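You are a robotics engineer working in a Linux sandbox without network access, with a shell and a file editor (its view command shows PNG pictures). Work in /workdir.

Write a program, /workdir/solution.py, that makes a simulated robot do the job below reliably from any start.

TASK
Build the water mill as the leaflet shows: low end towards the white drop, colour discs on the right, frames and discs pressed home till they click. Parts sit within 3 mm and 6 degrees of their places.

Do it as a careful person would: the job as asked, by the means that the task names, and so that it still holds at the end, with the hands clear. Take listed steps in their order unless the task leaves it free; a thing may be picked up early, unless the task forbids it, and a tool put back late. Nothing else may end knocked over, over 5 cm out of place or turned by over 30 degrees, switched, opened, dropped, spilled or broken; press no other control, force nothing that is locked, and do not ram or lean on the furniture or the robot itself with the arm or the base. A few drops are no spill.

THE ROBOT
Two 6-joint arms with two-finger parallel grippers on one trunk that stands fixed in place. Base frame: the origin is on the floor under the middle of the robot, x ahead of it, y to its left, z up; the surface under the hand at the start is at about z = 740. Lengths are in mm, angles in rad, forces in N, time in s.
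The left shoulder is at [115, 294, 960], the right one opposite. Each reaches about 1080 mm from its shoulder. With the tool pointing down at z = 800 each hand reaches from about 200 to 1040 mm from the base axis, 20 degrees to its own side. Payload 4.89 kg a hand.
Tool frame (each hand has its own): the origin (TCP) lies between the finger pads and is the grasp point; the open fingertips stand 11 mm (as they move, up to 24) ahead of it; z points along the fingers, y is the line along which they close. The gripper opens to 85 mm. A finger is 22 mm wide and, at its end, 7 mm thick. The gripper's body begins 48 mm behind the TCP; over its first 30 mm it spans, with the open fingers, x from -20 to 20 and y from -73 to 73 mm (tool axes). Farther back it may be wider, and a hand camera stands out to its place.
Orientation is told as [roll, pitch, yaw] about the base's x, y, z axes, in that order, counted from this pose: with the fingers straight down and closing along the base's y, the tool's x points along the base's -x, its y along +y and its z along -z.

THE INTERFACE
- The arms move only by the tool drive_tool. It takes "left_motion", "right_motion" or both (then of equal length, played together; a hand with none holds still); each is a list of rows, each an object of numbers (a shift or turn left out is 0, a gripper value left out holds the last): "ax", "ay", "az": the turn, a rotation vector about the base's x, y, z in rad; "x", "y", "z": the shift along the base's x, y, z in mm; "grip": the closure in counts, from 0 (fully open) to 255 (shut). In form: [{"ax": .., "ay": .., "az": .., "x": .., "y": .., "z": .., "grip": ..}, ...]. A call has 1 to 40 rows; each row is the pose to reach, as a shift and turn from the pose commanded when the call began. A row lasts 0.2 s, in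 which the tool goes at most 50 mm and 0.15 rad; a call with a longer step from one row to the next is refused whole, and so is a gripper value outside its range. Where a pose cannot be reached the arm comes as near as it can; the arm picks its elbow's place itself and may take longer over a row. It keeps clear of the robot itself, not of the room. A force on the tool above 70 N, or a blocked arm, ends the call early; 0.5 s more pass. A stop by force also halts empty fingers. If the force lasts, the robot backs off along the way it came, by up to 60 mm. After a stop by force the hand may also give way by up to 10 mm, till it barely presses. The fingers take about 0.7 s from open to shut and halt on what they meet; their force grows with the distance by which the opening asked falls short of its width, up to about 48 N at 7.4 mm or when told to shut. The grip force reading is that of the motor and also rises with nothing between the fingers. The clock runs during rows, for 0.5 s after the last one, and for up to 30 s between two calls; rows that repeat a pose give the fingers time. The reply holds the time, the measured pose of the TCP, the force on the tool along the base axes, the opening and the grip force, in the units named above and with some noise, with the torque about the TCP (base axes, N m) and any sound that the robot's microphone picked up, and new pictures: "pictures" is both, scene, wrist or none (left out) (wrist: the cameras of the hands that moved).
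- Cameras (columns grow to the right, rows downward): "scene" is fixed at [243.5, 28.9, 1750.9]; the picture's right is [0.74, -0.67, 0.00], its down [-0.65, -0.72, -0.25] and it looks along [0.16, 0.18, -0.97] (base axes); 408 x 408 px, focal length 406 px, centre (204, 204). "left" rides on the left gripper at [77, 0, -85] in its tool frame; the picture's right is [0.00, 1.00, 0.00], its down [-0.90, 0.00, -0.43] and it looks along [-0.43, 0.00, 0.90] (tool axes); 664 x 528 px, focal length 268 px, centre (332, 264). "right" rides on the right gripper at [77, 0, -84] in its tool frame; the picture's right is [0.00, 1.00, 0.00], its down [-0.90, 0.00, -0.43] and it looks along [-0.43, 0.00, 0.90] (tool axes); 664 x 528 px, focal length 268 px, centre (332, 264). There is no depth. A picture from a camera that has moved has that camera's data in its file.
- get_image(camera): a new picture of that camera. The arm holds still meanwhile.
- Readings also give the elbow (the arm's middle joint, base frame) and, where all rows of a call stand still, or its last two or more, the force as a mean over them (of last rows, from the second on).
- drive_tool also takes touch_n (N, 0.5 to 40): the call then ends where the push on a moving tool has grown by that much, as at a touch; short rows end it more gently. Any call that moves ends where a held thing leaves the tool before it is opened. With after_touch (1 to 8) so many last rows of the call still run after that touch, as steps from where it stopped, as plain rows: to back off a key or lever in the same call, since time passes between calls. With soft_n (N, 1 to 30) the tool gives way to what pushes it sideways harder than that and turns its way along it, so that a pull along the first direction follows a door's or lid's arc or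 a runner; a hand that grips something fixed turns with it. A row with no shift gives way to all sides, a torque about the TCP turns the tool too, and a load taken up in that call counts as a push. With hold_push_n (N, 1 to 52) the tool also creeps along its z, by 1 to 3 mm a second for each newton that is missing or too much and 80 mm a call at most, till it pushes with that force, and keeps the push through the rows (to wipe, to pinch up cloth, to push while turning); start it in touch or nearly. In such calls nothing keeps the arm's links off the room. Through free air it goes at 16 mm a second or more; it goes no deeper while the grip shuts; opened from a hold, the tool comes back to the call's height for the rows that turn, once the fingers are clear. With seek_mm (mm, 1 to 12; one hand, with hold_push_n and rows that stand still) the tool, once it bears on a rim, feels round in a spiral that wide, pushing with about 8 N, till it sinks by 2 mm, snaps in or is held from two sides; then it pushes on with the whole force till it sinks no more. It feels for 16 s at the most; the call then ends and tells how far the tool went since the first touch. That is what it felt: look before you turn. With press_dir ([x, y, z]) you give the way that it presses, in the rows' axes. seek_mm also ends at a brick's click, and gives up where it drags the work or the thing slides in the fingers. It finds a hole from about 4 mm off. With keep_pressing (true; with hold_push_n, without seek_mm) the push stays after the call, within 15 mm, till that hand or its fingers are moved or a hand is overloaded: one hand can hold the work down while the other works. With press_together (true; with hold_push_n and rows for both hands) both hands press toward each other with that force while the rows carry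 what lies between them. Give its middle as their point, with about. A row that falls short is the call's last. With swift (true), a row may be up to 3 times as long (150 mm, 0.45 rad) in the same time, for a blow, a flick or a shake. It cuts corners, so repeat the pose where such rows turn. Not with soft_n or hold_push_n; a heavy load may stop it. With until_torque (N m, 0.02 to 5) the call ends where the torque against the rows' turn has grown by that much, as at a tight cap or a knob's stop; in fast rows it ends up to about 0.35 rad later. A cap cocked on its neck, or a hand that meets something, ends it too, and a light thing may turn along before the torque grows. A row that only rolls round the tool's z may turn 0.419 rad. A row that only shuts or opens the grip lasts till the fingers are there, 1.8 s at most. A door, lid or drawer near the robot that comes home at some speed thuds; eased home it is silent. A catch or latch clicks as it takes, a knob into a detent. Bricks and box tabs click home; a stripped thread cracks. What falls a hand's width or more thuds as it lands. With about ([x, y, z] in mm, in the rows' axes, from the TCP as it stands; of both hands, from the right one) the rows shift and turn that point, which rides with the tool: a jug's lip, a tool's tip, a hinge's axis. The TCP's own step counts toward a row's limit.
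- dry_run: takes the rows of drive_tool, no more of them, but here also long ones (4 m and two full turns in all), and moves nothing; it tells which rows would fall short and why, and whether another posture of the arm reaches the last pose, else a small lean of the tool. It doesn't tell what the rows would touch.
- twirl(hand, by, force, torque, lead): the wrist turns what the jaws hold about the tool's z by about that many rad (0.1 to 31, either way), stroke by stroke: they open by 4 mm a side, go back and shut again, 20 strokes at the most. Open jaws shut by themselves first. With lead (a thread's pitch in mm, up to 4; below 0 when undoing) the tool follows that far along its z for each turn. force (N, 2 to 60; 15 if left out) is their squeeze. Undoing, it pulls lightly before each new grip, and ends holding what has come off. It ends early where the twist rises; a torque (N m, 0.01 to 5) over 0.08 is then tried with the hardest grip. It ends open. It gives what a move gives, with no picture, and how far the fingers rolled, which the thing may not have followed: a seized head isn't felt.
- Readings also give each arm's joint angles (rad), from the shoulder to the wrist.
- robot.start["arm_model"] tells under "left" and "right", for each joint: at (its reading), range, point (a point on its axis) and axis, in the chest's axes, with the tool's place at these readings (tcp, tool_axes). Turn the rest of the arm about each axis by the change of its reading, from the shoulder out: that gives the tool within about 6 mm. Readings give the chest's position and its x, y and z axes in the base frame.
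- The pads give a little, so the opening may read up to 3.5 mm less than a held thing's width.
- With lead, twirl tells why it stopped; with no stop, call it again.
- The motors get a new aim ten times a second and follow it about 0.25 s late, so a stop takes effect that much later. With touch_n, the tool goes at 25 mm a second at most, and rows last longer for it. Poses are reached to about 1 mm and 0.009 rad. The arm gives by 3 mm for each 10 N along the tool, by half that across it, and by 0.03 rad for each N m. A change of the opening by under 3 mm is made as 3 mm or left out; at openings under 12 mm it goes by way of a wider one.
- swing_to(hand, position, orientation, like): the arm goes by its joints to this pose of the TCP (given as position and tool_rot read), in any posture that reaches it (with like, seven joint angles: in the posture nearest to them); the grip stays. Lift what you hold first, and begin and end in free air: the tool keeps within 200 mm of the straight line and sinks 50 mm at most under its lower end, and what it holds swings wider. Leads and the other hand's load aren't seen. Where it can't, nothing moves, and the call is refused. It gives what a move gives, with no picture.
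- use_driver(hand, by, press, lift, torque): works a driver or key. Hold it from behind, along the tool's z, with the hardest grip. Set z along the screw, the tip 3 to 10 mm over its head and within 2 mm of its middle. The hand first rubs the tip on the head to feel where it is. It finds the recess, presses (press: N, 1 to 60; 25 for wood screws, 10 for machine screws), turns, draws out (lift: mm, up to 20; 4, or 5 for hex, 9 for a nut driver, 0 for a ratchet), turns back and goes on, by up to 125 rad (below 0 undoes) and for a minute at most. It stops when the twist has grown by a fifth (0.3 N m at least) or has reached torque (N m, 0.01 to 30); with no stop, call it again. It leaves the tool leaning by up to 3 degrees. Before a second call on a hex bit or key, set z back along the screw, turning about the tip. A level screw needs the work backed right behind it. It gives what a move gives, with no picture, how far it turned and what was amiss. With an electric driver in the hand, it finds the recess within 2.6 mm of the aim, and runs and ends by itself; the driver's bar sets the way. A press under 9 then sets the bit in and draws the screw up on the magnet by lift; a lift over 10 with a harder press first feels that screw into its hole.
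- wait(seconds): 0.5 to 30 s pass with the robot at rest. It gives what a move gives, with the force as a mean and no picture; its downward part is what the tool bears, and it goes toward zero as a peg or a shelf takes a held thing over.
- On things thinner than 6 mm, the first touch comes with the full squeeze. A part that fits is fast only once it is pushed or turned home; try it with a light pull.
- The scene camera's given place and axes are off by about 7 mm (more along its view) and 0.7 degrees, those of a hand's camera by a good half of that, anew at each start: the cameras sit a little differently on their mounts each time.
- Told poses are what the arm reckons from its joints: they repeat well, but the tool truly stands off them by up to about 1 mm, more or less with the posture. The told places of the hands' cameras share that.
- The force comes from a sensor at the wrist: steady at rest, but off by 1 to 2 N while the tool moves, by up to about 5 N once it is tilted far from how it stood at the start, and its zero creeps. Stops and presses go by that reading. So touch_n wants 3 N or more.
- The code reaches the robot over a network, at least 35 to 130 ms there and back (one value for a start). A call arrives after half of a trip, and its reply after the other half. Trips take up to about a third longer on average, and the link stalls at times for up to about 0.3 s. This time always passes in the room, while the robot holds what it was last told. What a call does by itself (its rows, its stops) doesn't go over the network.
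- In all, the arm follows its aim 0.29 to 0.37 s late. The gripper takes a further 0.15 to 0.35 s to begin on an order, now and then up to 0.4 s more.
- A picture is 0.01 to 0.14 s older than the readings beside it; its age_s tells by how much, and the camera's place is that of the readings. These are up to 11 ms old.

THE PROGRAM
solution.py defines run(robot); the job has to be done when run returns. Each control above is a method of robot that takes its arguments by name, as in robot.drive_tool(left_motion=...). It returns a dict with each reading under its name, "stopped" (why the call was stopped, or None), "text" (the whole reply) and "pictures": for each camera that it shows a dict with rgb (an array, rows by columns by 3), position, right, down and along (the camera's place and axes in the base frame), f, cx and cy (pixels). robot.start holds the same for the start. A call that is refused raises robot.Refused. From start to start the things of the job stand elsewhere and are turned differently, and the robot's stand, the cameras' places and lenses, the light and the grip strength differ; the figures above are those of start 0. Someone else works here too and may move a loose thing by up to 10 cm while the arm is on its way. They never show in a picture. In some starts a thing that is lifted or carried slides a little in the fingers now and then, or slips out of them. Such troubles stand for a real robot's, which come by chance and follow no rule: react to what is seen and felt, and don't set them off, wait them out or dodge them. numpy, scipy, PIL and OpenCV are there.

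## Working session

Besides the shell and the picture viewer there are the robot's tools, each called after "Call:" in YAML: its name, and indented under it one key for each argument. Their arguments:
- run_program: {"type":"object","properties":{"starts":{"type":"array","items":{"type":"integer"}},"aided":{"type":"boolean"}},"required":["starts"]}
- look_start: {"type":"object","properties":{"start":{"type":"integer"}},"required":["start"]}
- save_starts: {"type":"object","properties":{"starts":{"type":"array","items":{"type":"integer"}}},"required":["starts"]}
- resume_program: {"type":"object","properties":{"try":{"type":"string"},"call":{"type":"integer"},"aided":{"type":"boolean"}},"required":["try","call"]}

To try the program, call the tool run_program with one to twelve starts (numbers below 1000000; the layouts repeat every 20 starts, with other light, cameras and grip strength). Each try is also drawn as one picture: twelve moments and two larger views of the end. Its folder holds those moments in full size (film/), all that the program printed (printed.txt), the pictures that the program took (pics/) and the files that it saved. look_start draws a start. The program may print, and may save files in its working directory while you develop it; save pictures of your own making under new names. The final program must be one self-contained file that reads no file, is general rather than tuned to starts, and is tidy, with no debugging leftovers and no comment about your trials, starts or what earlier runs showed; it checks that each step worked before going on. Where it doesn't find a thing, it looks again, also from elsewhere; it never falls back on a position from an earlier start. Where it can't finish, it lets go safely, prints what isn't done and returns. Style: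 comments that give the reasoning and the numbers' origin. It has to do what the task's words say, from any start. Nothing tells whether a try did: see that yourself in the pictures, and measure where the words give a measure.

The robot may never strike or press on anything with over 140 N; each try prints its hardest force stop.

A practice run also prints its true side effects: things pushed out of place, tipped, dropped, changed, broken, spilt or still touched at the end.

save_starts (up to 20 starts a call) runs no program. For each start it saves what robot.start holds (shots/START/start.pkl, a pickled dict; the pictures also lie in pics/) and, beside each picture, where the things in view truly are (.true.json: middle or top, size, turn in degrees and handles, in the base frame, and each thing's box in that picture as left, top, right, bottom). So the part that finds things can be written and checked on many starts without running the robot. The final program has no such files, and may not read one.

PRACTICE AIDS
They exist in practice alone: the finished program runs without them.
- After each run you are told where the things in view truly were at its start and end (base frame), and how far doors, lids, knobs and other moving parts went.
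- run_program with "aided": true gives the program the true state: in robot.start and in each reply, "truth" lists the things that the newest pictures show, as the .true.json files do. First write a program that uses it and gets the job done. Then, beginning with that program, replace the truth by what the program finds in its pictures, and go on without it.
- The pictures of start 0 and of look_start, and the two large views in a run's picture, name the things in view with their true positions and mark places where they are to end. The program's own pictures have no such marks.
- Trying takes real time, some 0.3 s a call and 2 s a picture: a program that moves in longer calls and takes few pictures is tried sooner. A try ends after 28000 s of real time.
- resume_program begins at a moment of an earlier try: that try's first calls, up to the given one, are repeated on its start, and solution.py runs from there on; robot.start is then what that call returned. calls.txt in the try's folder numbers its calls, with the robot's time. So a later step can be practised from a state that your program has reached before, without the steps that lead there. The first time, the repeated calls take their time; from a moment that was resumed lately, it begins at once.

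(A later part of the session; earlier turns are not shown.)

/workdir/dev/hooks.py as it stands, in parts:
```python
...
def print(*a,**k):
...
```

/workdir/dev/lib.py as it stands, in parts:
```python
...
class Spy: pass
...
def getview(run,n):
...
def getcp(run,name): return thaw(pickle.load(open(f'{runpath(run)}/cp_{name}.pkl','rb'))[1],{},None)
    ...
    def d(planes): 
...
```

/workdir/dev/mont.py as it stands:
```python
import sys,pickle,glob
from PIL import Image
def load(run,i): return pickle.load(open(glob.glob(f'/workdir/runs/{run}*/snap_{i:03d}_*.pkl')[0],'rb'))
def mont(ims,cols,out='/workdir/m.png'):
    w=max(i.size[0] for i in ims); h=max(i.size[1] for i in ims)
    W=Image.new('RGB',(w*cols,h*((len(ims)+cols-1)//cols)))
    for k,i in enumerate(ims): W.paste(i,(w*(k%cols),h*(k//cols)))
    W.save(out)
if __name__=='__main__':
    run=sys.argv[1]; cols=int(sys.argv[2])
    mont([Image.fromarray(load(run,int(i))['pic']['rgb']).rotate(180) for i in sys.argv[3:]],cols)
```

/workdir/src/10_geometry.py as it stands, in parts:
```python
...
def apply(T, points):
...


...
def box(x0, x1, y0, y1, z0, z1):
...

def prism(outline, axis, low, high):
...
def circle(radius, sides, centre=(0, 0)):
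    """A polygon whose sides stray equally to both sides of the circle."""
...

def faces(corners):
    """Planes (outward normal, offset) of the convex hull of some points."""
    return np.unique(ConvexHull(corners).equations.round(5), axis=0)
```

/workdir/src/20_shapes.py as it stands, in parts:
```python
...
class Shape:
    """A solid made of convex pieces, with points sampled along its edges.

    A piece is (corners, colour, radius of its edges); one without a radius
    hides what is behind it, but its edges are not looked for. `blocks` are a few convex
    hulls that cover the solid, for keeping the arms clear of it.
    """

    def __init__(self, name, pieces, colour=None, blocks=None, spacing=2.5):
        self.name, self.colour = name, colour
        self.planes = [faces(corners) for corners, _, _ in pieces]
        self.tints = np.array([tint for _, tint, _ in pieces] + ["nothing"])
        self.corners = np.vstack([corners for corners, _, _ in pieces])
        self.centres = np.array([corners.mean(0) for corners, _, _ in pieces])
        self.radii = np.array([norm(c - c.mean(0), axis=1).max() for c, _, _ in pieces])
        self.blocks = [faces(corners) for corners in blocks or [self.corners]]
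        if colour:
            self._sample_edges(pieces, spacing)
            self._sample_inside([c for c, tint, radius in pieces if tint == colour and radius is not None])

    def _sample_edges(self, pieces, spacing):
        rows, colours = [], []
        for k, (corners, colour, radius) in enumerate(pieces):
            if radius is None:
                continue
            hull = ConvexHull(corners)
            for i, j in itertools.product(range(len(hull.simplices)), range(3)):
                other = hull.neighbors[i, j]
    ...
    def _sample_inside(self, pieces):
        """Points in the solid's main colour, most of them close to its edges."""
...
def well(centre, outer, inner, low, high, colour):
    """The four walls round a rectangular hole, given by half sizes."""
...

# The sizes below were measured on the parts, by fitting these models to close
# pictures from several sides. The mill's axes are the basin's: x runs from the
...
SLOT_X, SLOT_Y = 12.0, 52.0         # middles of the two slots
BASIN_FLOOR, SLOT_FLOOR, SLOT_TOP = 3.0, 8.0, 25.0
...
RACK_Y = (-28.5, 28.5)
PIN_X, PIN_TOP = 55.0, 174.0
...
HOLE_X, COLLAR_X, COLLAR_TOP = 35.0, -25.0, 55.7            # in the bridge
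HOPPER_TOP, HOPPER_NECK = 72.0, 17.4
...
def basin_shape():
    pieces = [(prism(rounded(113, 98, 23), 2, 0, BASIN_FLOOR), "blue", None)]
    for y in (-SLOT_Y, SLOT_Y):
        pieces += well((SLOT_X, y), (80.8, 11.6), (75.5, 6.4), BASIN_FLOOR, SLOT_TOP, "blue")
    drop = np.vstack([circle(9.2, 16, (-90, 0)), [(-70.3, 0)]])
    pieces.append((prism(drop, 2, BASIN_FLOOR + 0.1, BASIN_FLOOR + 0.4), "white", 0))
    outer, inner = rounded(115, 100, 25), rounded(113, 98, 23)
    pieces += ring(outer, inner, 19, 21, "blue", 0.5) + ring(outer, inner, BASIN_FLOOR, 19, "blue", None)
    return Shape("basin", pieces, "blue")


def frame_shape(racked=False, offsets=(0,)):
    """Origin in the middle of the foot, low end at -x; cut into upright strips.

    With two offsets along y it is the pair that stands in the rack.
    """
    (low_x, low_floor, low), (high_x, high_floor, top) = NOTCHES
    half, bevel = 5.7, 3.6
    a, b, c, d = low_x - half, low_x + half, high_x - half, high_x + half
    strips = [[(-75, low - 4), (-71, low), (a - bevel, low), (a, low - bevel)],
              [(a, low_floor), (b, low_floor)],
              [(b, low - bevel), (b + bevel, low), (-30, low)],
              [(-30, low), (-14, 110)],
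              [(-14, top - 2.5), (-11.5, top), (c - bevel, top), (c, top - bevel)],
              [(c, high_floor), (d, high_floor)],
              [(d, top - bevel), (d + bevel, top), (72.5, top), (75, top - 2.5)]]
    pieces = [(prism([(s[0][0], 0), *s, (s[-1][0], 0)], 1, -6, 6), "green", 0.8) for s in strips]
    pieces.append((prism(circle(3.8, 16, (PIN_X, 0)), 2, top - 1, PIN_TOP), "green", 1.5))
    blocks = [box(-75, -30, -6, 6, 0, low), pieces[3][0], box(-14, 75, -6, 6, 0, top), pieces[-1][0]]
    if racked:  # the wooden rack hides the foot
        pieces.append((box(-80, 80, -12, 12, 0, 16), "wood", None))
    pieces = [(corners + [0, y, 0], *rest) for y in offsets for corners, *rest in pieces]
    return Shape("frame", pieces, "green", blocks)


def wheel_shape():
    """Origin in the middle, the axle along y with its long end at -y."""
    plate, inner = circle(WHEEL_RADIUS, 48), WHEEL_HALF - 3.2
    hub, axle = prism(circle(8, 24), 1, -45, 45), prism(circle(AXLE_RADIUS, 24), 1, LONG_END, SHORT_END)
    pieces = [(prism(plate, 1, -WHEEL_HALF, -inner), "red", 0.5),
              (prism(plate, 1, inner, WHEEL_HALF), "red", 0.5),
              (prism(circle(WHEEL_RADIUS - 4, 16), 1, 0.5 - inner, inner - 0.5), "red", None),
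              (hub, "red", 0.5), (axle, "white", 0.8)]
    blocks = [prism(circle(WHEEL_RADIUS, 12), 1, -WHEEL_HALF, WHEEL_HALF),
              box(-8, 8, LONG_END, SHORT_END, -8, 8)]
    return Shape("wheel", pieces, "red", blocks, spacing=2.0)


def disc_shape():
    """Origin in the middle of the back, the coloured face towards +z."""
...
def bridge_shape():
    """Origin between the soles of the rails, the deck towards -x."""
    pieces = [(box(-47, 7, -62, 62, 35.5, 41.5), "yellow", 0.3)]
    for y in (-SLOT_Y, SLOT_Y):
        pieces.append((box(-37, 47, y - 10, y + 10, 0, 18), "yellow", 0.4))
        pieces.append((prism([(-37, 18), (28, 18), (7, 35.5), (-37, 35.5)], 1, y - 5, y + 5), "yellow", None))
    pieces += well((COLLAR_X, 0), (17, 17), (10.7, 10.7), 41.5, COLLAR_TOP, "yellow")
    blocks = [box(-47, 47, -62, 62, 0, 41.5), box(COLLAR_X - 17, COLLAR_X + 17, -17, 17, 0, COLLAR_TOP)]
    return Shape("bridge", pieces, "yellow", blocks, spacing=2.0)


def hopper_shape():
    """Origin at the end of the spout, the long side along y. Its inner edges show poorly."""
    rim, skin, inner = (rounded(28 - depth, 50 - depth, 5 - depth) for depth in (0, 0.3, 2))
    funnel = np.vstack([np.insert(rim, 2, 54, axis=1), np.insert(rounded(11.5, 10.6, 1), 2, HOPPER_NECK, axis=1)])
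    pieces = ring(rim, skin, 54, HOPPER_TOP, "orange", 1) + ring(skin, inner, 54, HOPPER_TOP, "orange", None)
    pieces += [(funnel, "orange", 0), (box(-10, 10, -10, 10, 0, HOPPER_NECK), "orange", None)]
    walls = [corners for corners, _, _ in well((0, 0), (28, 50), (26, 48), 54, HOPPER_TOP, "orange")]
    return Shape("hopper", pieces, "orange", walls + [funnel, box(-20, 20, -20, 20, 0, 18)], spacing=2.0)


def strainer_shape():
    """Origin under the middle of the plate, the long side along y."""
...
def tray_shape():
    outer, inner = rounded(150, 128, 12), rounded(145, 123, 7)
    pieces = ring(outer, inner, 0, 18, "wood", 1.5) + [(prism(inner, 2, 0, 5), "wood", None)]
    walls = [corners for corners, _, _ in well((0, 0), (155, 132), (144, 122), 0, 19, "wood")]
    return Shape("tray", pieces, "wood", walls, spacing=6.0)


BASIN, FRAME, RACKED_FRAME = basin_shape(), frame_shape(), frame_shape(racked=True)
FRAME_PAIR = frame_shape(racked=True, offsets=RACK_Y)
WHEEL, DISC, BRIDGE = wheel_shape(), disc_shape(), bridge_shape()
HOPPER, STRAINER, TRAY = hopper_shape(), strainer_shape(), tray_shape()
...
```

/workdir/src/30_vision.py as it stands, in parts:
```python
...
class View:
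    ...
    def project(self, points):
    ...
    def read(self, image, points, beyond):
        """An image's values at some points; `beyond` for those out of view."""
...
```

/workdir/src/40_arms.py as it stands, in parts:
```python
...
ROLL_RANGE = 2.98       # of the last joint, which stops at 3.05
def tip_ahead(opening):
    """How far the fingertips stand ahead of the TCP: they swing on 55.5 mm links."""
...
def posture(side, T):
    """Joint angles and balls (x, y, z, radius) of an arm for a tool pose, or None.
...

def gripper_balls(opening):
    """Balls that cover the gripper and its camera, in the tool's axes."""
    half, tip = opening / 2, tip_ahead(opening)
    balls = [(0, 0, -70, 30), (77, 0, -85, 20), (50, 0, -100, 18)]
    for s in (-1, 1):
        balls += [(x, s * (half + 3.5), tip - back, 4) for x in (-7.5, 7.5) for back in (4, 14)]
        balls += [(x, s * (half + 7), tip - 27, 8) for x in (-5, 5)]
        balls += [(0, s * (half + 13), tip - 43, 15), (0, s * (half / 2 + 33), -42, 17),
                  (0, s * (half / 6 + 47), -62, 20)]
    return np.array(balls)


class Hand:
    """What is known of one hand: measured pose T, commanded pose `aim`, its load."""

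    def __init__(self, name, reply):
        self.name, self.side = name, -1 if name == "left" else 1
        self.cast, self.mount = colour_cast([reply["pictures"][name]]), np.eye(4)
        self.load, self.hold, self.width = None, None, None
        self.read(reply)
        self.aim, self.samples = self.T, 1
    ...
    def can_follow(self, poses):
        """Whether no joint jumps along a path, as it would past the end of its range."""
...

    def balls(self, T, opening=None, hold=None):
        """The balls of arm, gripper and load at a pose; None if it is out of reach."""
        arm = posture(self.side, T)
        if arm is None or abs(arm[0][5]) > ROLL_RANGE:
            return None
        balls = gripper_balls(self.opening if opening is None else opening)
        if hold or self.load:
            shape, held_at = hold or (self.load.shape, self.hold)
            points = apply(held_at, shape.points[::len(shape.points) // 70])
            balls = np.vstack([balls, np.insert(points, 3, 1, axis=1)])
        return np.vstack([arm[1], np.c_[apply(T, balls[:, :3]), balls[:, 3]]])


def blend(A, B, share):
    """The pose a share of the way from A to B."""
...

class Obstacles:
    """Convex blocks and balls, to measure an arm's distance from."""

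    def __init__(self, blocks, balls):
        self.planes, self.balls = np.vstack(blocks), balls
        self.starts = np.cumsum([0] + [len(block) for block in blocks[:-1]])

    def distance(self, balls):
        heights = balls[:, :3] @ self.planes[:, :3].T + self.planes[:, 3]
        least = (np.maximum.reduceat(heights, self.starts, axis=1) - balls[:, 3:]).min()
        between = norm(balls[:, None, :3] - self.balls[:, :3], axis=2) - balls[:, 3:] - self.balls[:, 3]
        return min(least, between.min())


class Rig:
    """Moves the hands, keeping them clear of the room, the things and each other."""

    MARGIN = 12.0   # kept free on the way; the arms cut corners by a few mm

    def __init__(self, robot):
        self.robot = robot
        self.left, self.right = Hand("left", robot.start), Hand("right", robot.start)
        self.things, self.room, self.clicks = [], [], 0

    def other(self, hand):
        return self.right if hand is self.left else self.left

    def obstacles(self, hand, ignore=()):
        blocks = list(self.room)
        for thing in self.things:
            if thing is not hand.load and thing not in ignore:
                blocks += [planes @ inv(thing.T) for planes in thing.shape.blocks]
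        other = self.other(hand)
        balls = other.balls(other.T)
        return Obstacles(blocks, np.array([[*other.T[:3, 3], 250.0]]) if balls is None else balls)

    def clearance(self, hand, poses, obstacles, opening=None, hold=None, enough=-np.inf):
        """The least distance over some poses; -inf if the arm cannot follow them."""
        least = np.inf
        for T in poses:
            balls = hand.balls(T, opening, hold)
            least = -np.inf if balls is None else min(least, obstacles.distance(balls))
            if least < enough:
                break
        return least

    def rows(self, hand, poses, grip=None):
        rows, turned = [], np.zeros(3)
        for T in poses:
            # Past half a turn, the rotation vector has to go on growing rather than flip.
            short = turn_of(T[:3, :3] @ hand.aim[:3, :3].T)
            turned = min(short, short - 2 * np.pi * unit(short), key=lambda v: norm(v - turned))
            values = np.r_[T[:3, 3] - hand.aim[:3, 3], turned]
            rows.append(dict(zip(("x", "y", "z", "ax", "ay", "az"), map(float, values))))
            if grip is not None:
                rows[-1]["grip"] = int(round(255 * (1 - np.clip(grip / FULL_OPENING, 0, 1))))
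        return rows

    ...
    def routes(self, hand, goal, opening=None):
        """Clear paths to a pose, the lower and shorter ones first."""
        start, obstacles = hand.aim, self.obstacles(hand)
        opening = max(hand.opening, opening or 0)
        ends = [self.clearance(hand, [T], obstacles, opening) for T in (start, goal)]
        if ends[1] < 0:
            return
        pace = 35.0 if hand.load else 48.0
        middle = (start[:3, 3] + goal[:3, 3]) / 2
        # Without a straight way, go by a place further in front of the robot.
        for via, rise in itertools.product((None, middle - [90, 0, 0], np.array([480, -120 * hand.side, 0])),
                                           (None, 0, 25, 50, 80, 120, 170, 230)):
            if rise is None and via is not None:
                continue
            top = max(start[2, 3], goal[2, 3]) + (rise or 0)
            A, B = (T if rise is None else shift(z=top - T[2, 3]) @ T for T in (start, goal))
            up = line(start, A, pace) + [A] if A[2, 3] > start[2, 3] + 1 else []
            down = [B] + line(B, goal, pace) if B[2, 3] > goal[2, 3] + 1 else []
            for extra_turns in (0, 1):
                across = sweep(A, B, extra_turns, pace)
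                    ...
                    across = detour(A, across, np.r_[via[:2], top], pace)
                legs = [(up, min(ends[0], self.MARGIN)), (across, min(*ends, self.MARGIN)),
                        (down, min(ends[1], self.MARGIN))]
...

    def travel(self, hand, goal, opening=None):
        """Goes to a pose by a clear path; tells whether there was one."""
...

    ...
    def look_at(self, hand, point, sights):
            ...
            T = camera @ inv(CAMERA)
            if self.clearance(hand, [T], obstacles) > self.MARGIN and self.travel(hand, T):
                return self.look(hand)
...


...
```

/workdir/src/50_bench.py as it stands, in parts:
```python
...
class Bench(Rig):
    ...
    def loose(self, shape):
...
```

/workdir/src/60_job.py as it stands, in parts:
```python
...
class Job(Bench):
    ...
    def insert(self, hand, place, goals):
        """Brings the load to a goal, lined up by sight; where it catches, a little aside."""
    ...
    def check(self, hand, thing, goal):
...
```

View /workdir/m.png

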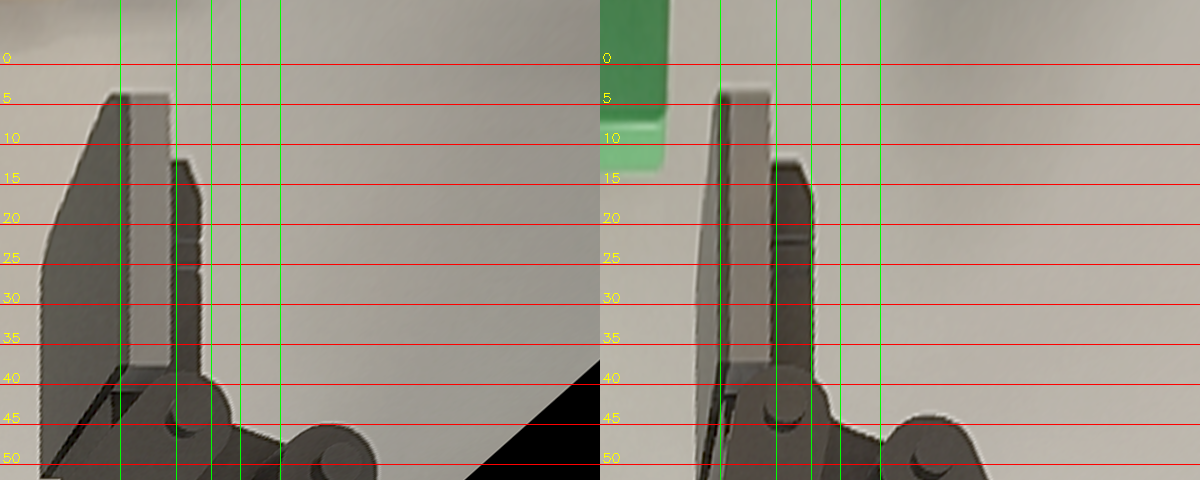

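```bash
cd /workdir
cat > /tmp/a.py <<'E'
exec(open('/workdir/dev/lib.py').read())
def hsv(v,h):
    s=(cv2.GaussianBlur(v.image,(0,0),0.6)/h.cast).astype('float32'); return cv2.cvtColor(s,cv2.COLOR_RGB2HSV)
def st(v,H,P):
    a=np.array([v.read(H[...,k],P,np.nan) for k in range(3)]).T; a=a[~np.isnan(a[:,0])]
    return 'h%3.0f s%.2f-%.2f v%3.0f'%(np.median(a[:,0]),*np.percentile(a[:,1],(15,85)),np.median(a[:,2])) if len(a) else '-'
g=np.random.default_rng(0)
for r in ['21_1','21_2','21_3','21_4','22_5','22_7','22_8','22_9','22_10','22_11','22_12','22_13']:
    j=getcp(r,'surveyed'); v,_,h=getview(r,8); v.mount=j.left.mount; v.T=v.told@v.mount; H=hsv(v,h)
    s=j.loose(STRAINER)[0]; b=j.basin
    table=b.place+np.c_[g.uniform(-170,-125,200),g.uniform(-100,100,200),np.zeros(200)]
    plate=apply(s.T,np.c_[g.uniform(-22,22,200),g.uniform(-44,-15,200),np.full(200,4)])
    drop=apply(b.T,np.c_[g.uniform(-94,-86,50),g.uniform(-4,4,50),np.full(50,3)])
    v2,_,_=getview(r,14); v2.mount=v.mount; v2.T=v2.told@v.mount; H2=hsv(v2,h); d=j.loose(DISC)[0]
    a=g.uniform(-2.2,-1.0,50); rim=d.place+np.c_[24*np.cos(a),24*np.sin(a),g.uniform(5,12,50)]
    print(r,'table',st(v,H,table),'| plate',st(v,H,plate),'| drop',st(v,H,drop),'| rim',st(v2,H2,rim))
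E
python3 /tmp/a.py; ls runs/022_start7/view_* | tail -22 | tr '\n' ' ' | sed 's#runs/022_start7/##g'; python3 - <<'E'
from PIL import Image
import glob
f=sorted(glob.glob('/workdir/runs/022_start7/film/*'))[-1]; im=Image.open(f); print(f,im.size)
E
```

```text
21_1 table h 37 s0.15-0.24 v139 | plate h 29 s0.08-0.14 v173 | drop h 28 s0.07-0.08 v204 | rim h 32 s0.26-0.30 v103
21_2 table h 40 s0.18-0.23 v149 | plate h 30 s0.08-0.14 v172 | drop h 29 s0.07-0.07 v206 | rim h 30 s0.22-0.27 v115
21_3 table h 41 s0.20-0.24 v129 | plate h 34 s0.11-0.15 v131 | drop h 35 s0.09-0.09 v157 | rim h 30 s0.25-0.33 v 82
21_4 table h 38 s0.14-0.20 v138 | plate h 19 s0.05-0.08 v161 | drop h  9 s0.03-0.04 v178 | rim h 26 s0.12-0.20 v 73
22_5 table h 39 s0.19-0.23 v165 | plate h 29 s0.10-0.15 v176 | drop h 26 s0.07-0.08 v211 | rim h 29 s0.22-0.26 v107
22_7 table h 39 s0.18-0.24 v120 | plate h 30 s0.05-0.13 v205 | drop h 31 s0.04-0.05 v214 | rim h 31 s0.20-0.24 v 62
22_8 table h 39 s0.17-0.22 v112 | plate h 28 s0.06-0.11 v141 | drop h 22 s0.05-0.05 v168 | rim h 29 s0.23-0.30 v 82
22_9 table h 39 s0.17-0.24 v157 | plate h 28 s0.09-0.21 v177 | drop h 27 s0.08-0.08 v221 | rim h 30 s0.29-0.31 v 96
22_10 table h 39 s0.17-0.25 v182 | plate h 61 s0.05-0.11 v237 | drop h153 s0.07-0.07 v256 | rim h 30 s0.20-0.32 v142
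22_11 table h 40 s0.18-0.26 v168 | plate h 32 s0.09-0.14 v213 | drop h 29 s0.08-0.08 v232 | rim h 31 s0.26-0.33 v125
22_12 table h 38 s0.18-0.22 v126 | plate h 26 s0.08-0.13 v169 | drop h 25 s0.08-0.09 v183 | rim h 29 s0.18-0.22 v 82
view_115.pkl view_134.pkl view_142.pkl view_144.pkl view_147.pkl view_149.pkl view_152.pkl view_171.pkl view_178.pkl view_180.pkl view_183.pkl view_186.pkl view_189.pkl view_196.pkl view_198.pkl view_201.pkl view_204.pkl view_207.pkl view_215.pkl view_217.pkl view_220.pkl view_223.pkl /workdir/runs/022_start7/film/11_384s.png (640, 400)Traceback (most recent call last):
  File "/tmp/a.py", line 9, in <module>
    j=getcp(r,'surveyed'); v,_,h=getview(r,8); v.mount=j.left.mount; v.T=v.told@v.mount; H=hsv(v,h)
                                 ~~~~~~~^^^^^
  File "<string>", line 32, in getview
FileNotFoundError: [Errno 2] No such file or directory: '/workdir/runs/022_start13/view_008.pkl'
```

```bash
cd /workdir && cat > /tmp/a.py <<'E'
exec(open('/workdir/dev/lib.py').read())
j0=getcp('22_7','surveyed')
def ortho(v,T,z,half=(150,135),sc=2):
    X,Y=np.meshgrid(np.arange(half[0],-half[0],-1/sc),np.arange(half[1],-half[1],-1/sc),indexing='ij')
    P=apply(T,np.stack([X,Y,np.full_like(X,z)],-1).reshape(-1,3)); uv=v.project(P).reshape(*X.shape,2).astype('float32')
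    im=cv2.remap((255*(v.image/255)**0.8).astype('uint8'),uv,None,cv2.INTER_CUBIC)
    for k in range(-140,141,20):
        cv2.putText(im,str(k),(0,int((half[0]-k)*sc)+4),0,0.35,(255,0,0)); cv2.putText(im,str(k),(int((half[1]-k)*sc)-10,10),0,0.3,(255,0,0))
    return Image.fromarray(im)
f=j0.loose(RACKED_FRAME); T=blend(f[0].T,f[1].T,0.5)
w=j0.loose(WHEEL); hp=j0.loose(HOPPER)[0]
print([ (inv(w[0].T)@t.T)[:3,3].round() for t in (w[1],hp)])
mont([ortho(getview('22_7',171)[0],T,14),ortho(getview('22_7',189)[0],w[0].T,-34)],2)
E
python3 /tmp/a.py
```

```text
[array([100.,  -1.,  -0.]), array([-98.,  66., -39.])]
```

View /workdir/m.png

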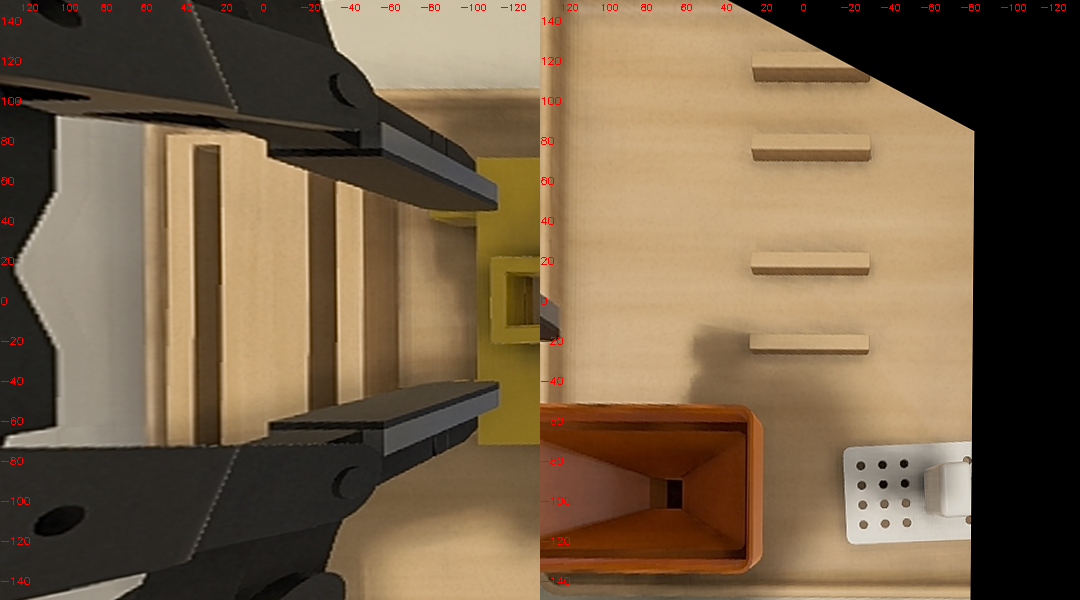

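```bash
cd /workdir && cp -r src /tmp/src_v22 && python3 - <<'E'
def sub(s,a,b,n=1):
    assert s.count(a)>=1,a
    return s.replace(a,b) if n==0 else s.replace(a,b,n)
s=open('src/20_shapes.py').read()
s=sub(s,'''    A piece is (corners, colour, radius of its edges); one without a radius
    hides what is behind it, but its edges are not looked for. `blocks` are a few convex
    hulls that cover the solid, for keeping the arms clear of it.
    """

    def __init__(self, name, pieces, colour=None, blocks=None, spacing=2.5):
        self.name, self.colour = name, colour
        self.planes = [faces(corners) for corners, _, _ in pieces]
        self.tints = np.array([tint for _, tint, _ in pieces] + ["nothing"])
        self.corners = np.vstack([corners for corners, _, _ in pieces])
        self.centres = np.array([corners.mean(0) for corners, _, _ in pieces])
        self.radii = np.array([norm(c - c.mean(0), axis=1).max() for c, _, _ in pieces])
        self.blocks = [faces(corners) for corners in blocks or [self.corners]]
        if colour:
            self._sample_edges(pieces, spacing)
            self._sample_inside([c for c, tint, radius in pieces if tint == colour and radius is not None])
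''','''    A piece is (corners, colour, radius of its edges); one without a radius hides
    what is behind it, but its edges are not looked for. `blocks` are a few convex
    hulls that cover the solid, for keeping the arms clear of it. Only a shape
    with a main `colour` can be searched for.
    """

    def __init__(self, name, pieces, colour=None, blocks=None, spacing=2.5):
        self.name, self.colour = name, colour
        self.pieces = [corners for corners, _, _ in pieces]
        self.planes = [faces(corners) for corners in self.pieces]
        self.tints = np.array([tint for _, tint, _ in pieces] + ["nothing"])
        self.centres = np.array([corners.mean(0) for corners in self.pieces])
        self.radii = np.array([norm(c - c.mean(0), axis=1).max() for c in self.pieces])
        self.blocks = [faces(corners) for corners in blocks] if blocks else self.planes
        self.corners = np.vstack(self.pieces)
        self.middle = (self.corners.min(0) + self.corners.max(0)) / 2
        self.radius = norm(self.corners - self.middle, axis=1).max()
        if colour:
            self._sample_edges(pieces, spacing)
            self._sample_inside([c for c, tint, radius in pieces if tint == colour and radius is not None])
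            self.skin = spread(np.vstack([self.corners, self.points]), 70)
''')
s=sub(s,'''    return Shape("basin", pieces, "blue")
''','''    blocks = [box(SLOT_X - 81, SLOT_X + 81, y - 12, y + 12, 0, SLOT_TOP) for y in (-SLOT_Y, SLOT_Y)]
    return Shape("basin", pieces, "blue", blocks + pan(115, 100, 8, BASIN_FLOOR, 21))
''')
s=sub(s,'''def frame_shape(racked=False, offsets=(0,)):
    """Origin in the middle of the foot, low end at -x; cut into upright strips.

    With two offsets along y it is the pair that stands in the rack.
    """
''','''def frame_pieces():
    """Origin in the middle of the foot, low end at -x; cut into upright strips."""
''')
a=s.index('    pieces.append((prism(circle(3.8, 16'); b=s.index('def wheel_shape')
s=s[:a]+'''    return pieces + [(prism(circle(3.8, 16, (PIN_X, 0)), 2, top - 1, PIN_TOP), "green", 1.5)]


'''+s[b:]
s=sub(s,'''    walls = [corners for corners, _, _ in well((0, 0), (155, 132), (144, 122), 0, 19, "wood")]
    return Shape("tray", pieces, "wood", walls, spacing=6.0)
''','''    return Shape("tray", pieces, "wood", pan(155, 132, 10, 5, 19), spacing=6.0)
''')
s=sub(s,'''# The sizes below were measured''','''def pan(half_x, half_y, wall, floor, top):
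    """Blocks for a floor with a rim; the floor's lies 1.5 mm low, for fingers to work close to it."""
    walls = well((0, 0), (half_x, half_y), (half_x - wall, half_y - wall), 0, top, None)
    return [corners for corners, _, _ in walls] + [box(-half_x, half_x, -half_y, half_y, 0, floor - 1.5)]


# The sizes below were measured''')
a=s.index('BASIN, FRAME, RACKED_FRAME ='); 
s=s[:a]+'''BASIN, TRAY, FRAME = basin_shape(), tray_shape(), Shape("frame", frame_pieces(), "green")
WHEEL, DISC, BRIDGE = wheel_shape(), disc_shape(), bridge_shape()
HOPPER, STRAINER = hopper_shape(), strainer_shape()

# The wooden stands on the trays, each in the axes of what it holds.
RACK = Shape("rack", [(box(-84, 84, -49, 49, -4, 16), "wood", None)])
CHOCKS = Shape("chocks", [(box(-24, 24, -30, 30, -42, -33), "wood", None)])
SOCKET = Shape("socket", [(box(-20, 20, -20, 20, -3, 16), "wood", None)])
# In the rack one frame hides the other, so they are sought as one.
FRAME_PAIR = Shape("frames", [(corners + [0, y, 0], *rest) for y in RACK_Y for corners, *rest in frame_pieces()]
                   + [(RACK.corners, "wood", None)], "green")


class Thing:
    """A shape at a pose T; `level` tells that it is known to stand as it should."""

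    def __init__(self, shape, T, level=True):
        self.shape, self.T, self.level = shape, T, level

    @property
    def place(self):
        return self.T[:3, 3]

    @property
    def middle(self):
        return apply(self.T, self.shape.middle)


'''
s=sub(s,'''pieces, "orange", walls + [funnel, box(-20, 20, -20, 20, 0, 18)], spacing''','''pieces, "orange", walls + [funnel, spout], spacing''')
s=sub(s,'''    pieces += [(funnel, "orange", 0), (box(-10, 10, -10, 10, 0, HOPPER_NECK), "orange", None)]''','''    spout = box(-10, 10, -10, 10, 0, HOPPER_NECK)
    pieces += [(funnel, "orange", 0), (spout, "orange", None)]''')
s=sub(s,'''    blocks = [box(-47, 47, -62, 62, 0, 41.5), box(COLLAR_X - 17, COLLAR_X + 17, -17, 17, 0, COLLAR_TOP)]
    return Shape("bridge", pieces, "yellow", blocks, spacing=2.0)''','''    return Shape("bridge", pieces, "yellow", spacing=2.0)''')
open('src/20_shapes.py','w').write(s)

s=open('src/10_geometry.py').read()
s=sub(s,'''def faces(corners):''','''def spread(points, count):
    """Some of the points, as far from each other as may be."""
    chosen, distances = [], norm(points - points.mean(0), axis=1)
    for _ in range(count):
        chosen.append(points[distances.argmax()])
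        distances = np.minimum(distances, norm(points - chosen[-1], axis=1))
    return np.array(chosen)


def faces(corners):''')
open('src/10_geometry.py','w').write(s)

s=open('src/40_arms.py').read()
s=sub(s,'''    def balls(self, T, opening=None, hold=None):
        """The balls of arm, gripper and load at a pose; None if it is out of reach."""
        arm = posture(self.side, T)
        if arm is None or abs(arm[0][5]) > ROLL_RANGE:
            return None
        balls = gripper_balls(self.opening if opening is None else opening)
        if hold or self.load:
            shape, held_at = hold or (self.load.shape, self.hold)
            points = apply(held_at, shape.points[::len(shape.points) // 70])
            balls = np.vstack([balls, np.insert(points, 3, 1, axis=1)])
        return np.vstack([arm[1], np.c_[apply(T, balls[:, :3]), balls[:, 3]]])
''','''    def balls(self, T, opening=None, laden=True):
        """The balls of arm, gripper and load at a pose; None if it is out of reach."""
        arm = posture(self.side, T)
        if arm is None or abs(arm[0][5]) > ROLL_RANGE:
            return None
        balls = [arm[1], gripper_balls(T, self.opening if opening is None else opening)]
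        if laden and self.load:
            balls.append(skin_balls(self.load.shape, T @ self.hold))
        return np.vstack(balls)
''')
a=s.index('def gripper_balls'); b=s.index('class Hand')
s=s[:a]+'''def gripper_balls(T, opening):
    """Balls that cover the gripper and its camera."""
    half, tip = opening / 2, tip_ahead(opening)
    balls = [(0, 0, -70, 30), (77, 0, -85, 20), (50, 0, -100, 18)]
    for s in (-1, 1):
        balls += [(x, s * (half + 3.5), tip - back, 4) for x in (-7.5, 7.5) for back in (4, 14)]
        balls += [(x, s * (half + 7), tip - 27, 8) for x in (-5, 5)]
        balls += [(0, s * (half + 13), tip - 43, 15), (0, s * (half / 2 + 33), -42, 17),
                  (0, s * (half / 6 + 47), -62, 20)]
    balls = np.array(balls)
    return np.c_[apply(T, balls[:, :3]), balls[:, 3]]


def skin_balls(shape, T):
    return np.insert(apply(T, shape.skin), 3, 1, axis=1)


'''+s[b:]
a=s.index('class Obstacles'); b=s.index('class Rig')
s=s[:a]+'''class Obstacles:
    """Convex blocks and balls, to measure an arm's distance from."""

    def __init__(self, blocks, balls=None):
        self.planes, self.balls = np.vstack(blocks), balls
        self.starts = np.cumsum([0] + [len(block) for block in blocks[:-1]])

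    def distance(self, balls):
        """The least distance of some balls; -inf for None, a pose out of reach."""
        if balls is None:
            return -np.inf
        heights = balls[:, :3] @ self.planes[:, :3].T + self.planes[:, 3]
        least = (np.maximum.reduceat(heights, self.starts, axis=1) - balls[:, 3:]).min()
        if self.balls is None:
            return least
        between = norm(balls[:, None, :3] - self.balls[:, :3], axis=2) - balls[:, 3:] - self.balls[:, 3]
        return min(least, between.min())

    def let_pass(self, stations, margin, widening=0.0, ends=(0.0, 0.0)):
        """Whether balls that move through some stations keep a margin all the way.

        At the two ends they need only keep `ends`, and `widening` mm more for each
        mm further on. No step is so long that they could jump a thin wall.
        """
        if any(balls is None for balls in stations):
            return False
        lengths = [norm(b - a, axis=1).max() + 1e-3 for a, b in zip(stations, stations[1:])]
        marks, gone = np.r_[0, np.cumsum(lengths)], 0.0
        while gone < marks[-1]:
            k = np.searchsorted(marks, gone, side="right") - 1
            balls = stations[k] + (gone - marks[k]) / lengths[k] * (stations[k + 1] - stations[k])
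            needed = min(margin, ends[0] + widening * gone, ends[1] + widening * (marks[-1] - gone))
            spare = self.distance(balls) - needed
            if spare < -1:
                return False
            gone += max(spare, 4.0)
        return True


'''+s[b:]
a=s.index('    def clearance(self'); b=s.index('    def rows(self')
s=s[:a]+s[b:]
s=sub(s,'''        ends = [self.clearance(hand, [T], obstacles, opening) for T in (start, goal)]
''','''        ends = [obstacles.distance(hand.balls(T, opening)) for T in (start, goal)]
''')
a=s.index("                legs = [(up, min"); b=s.index('    def travel(')
s=s[:a]+'''                # Straight up and down the hand may stay as close to things as it is at the ends.
                legs = [([A] + across, 0.25, (self.MARGIN if up else ends[0], self.MARGIN if down else ends[1])),
                        ([start] + up, 0, (ends[0], ends[0])), (down + [goal], 0, (ends[1], ends[1]))]
                path = up + across + down + [goal]
                if hand.can_follow([start] + path) and all(
                        obstacles.let_pass([hand.balls(T, opening) for T in leg], self.MARGIN, *limits)
                        for leg, *limits in legs):
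                    yield path

'''+s[b:]
s=sub(s,"if self.clearance(hand, [T], obstacles) > self.MARGIN and","if obstacles.distance(hand.balls(T)) > self.MARGIN and")
open('src/40_arms.py','w').write(s)
E
sed -n '/def routes/,/def travel/p' src/40_arms.py
```

```text
    def routes(self, hand, goal, opening=None):
        """Clear paths to a pose, the lower and shorter ones first."""
        start, obstacles = hand.aim, self.obstacles(hand)
        opening = max(hand.opening, opening or 0)
        ends = [obstacles.distance(hand.balls(T, opening)) for T in (start, goal)]
        if ends[1] < 0:
            return
        pace = 35.0 if hand.load else 48.0
        middle = (start[:3, 3] + goal[:3, 3]) / 2
        # Without a straight way, go by a place further in front of the robot.
        for via, rise in itertools.product((None, middle - [90, 0, 0], np.array([480, -120 * hand.side, 0])),
                                           (None, 0, 25, 50, 80, 120, 170, 230)):
            if rise is None and via is not None:
                continue
            top = max(start[2, 3], goal[2, 3]) + (rise or 0)
            A, B = (T if rise is None else shift(z=top - T[2, 3]) @ T for T in (start, goal))
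            up = line(start, A, pace) + [A] if A[2, 3] > start[2, 3] + 1 else []
            down = [B] + line(B, goal, pace) if B[2, 3] > goal[2, 3] + 1 else []
            for extra_turns in (0, 1):
                across = sweep(A, B, extra_turns, pace)
                if via is not None:
                    across = detour(A, across, np.r_[via[:2], top], pace)
                # Straight up and down the hand may stay as close to things as it is at the ends.
                legs = [([A] + across, 0.25, (self.MARGIN if up else ends[0], self.MARGIN if down else ends[1])),
                        ([start] + up, 0, (ends[0], ends[0])), (down + [goal], 0, (ends[1], ends[1]))]
                path = up + across + down + [goal]
                if hand.can_follow([start] + path) and all(
                        obstacles.let_pass([hand.balls(T, opening) for T in leg], self.MARGIN, *limits)
                        for leg, *limits in legs):
                    yield path

    def travel(self, hand, goal, opening=None):
```

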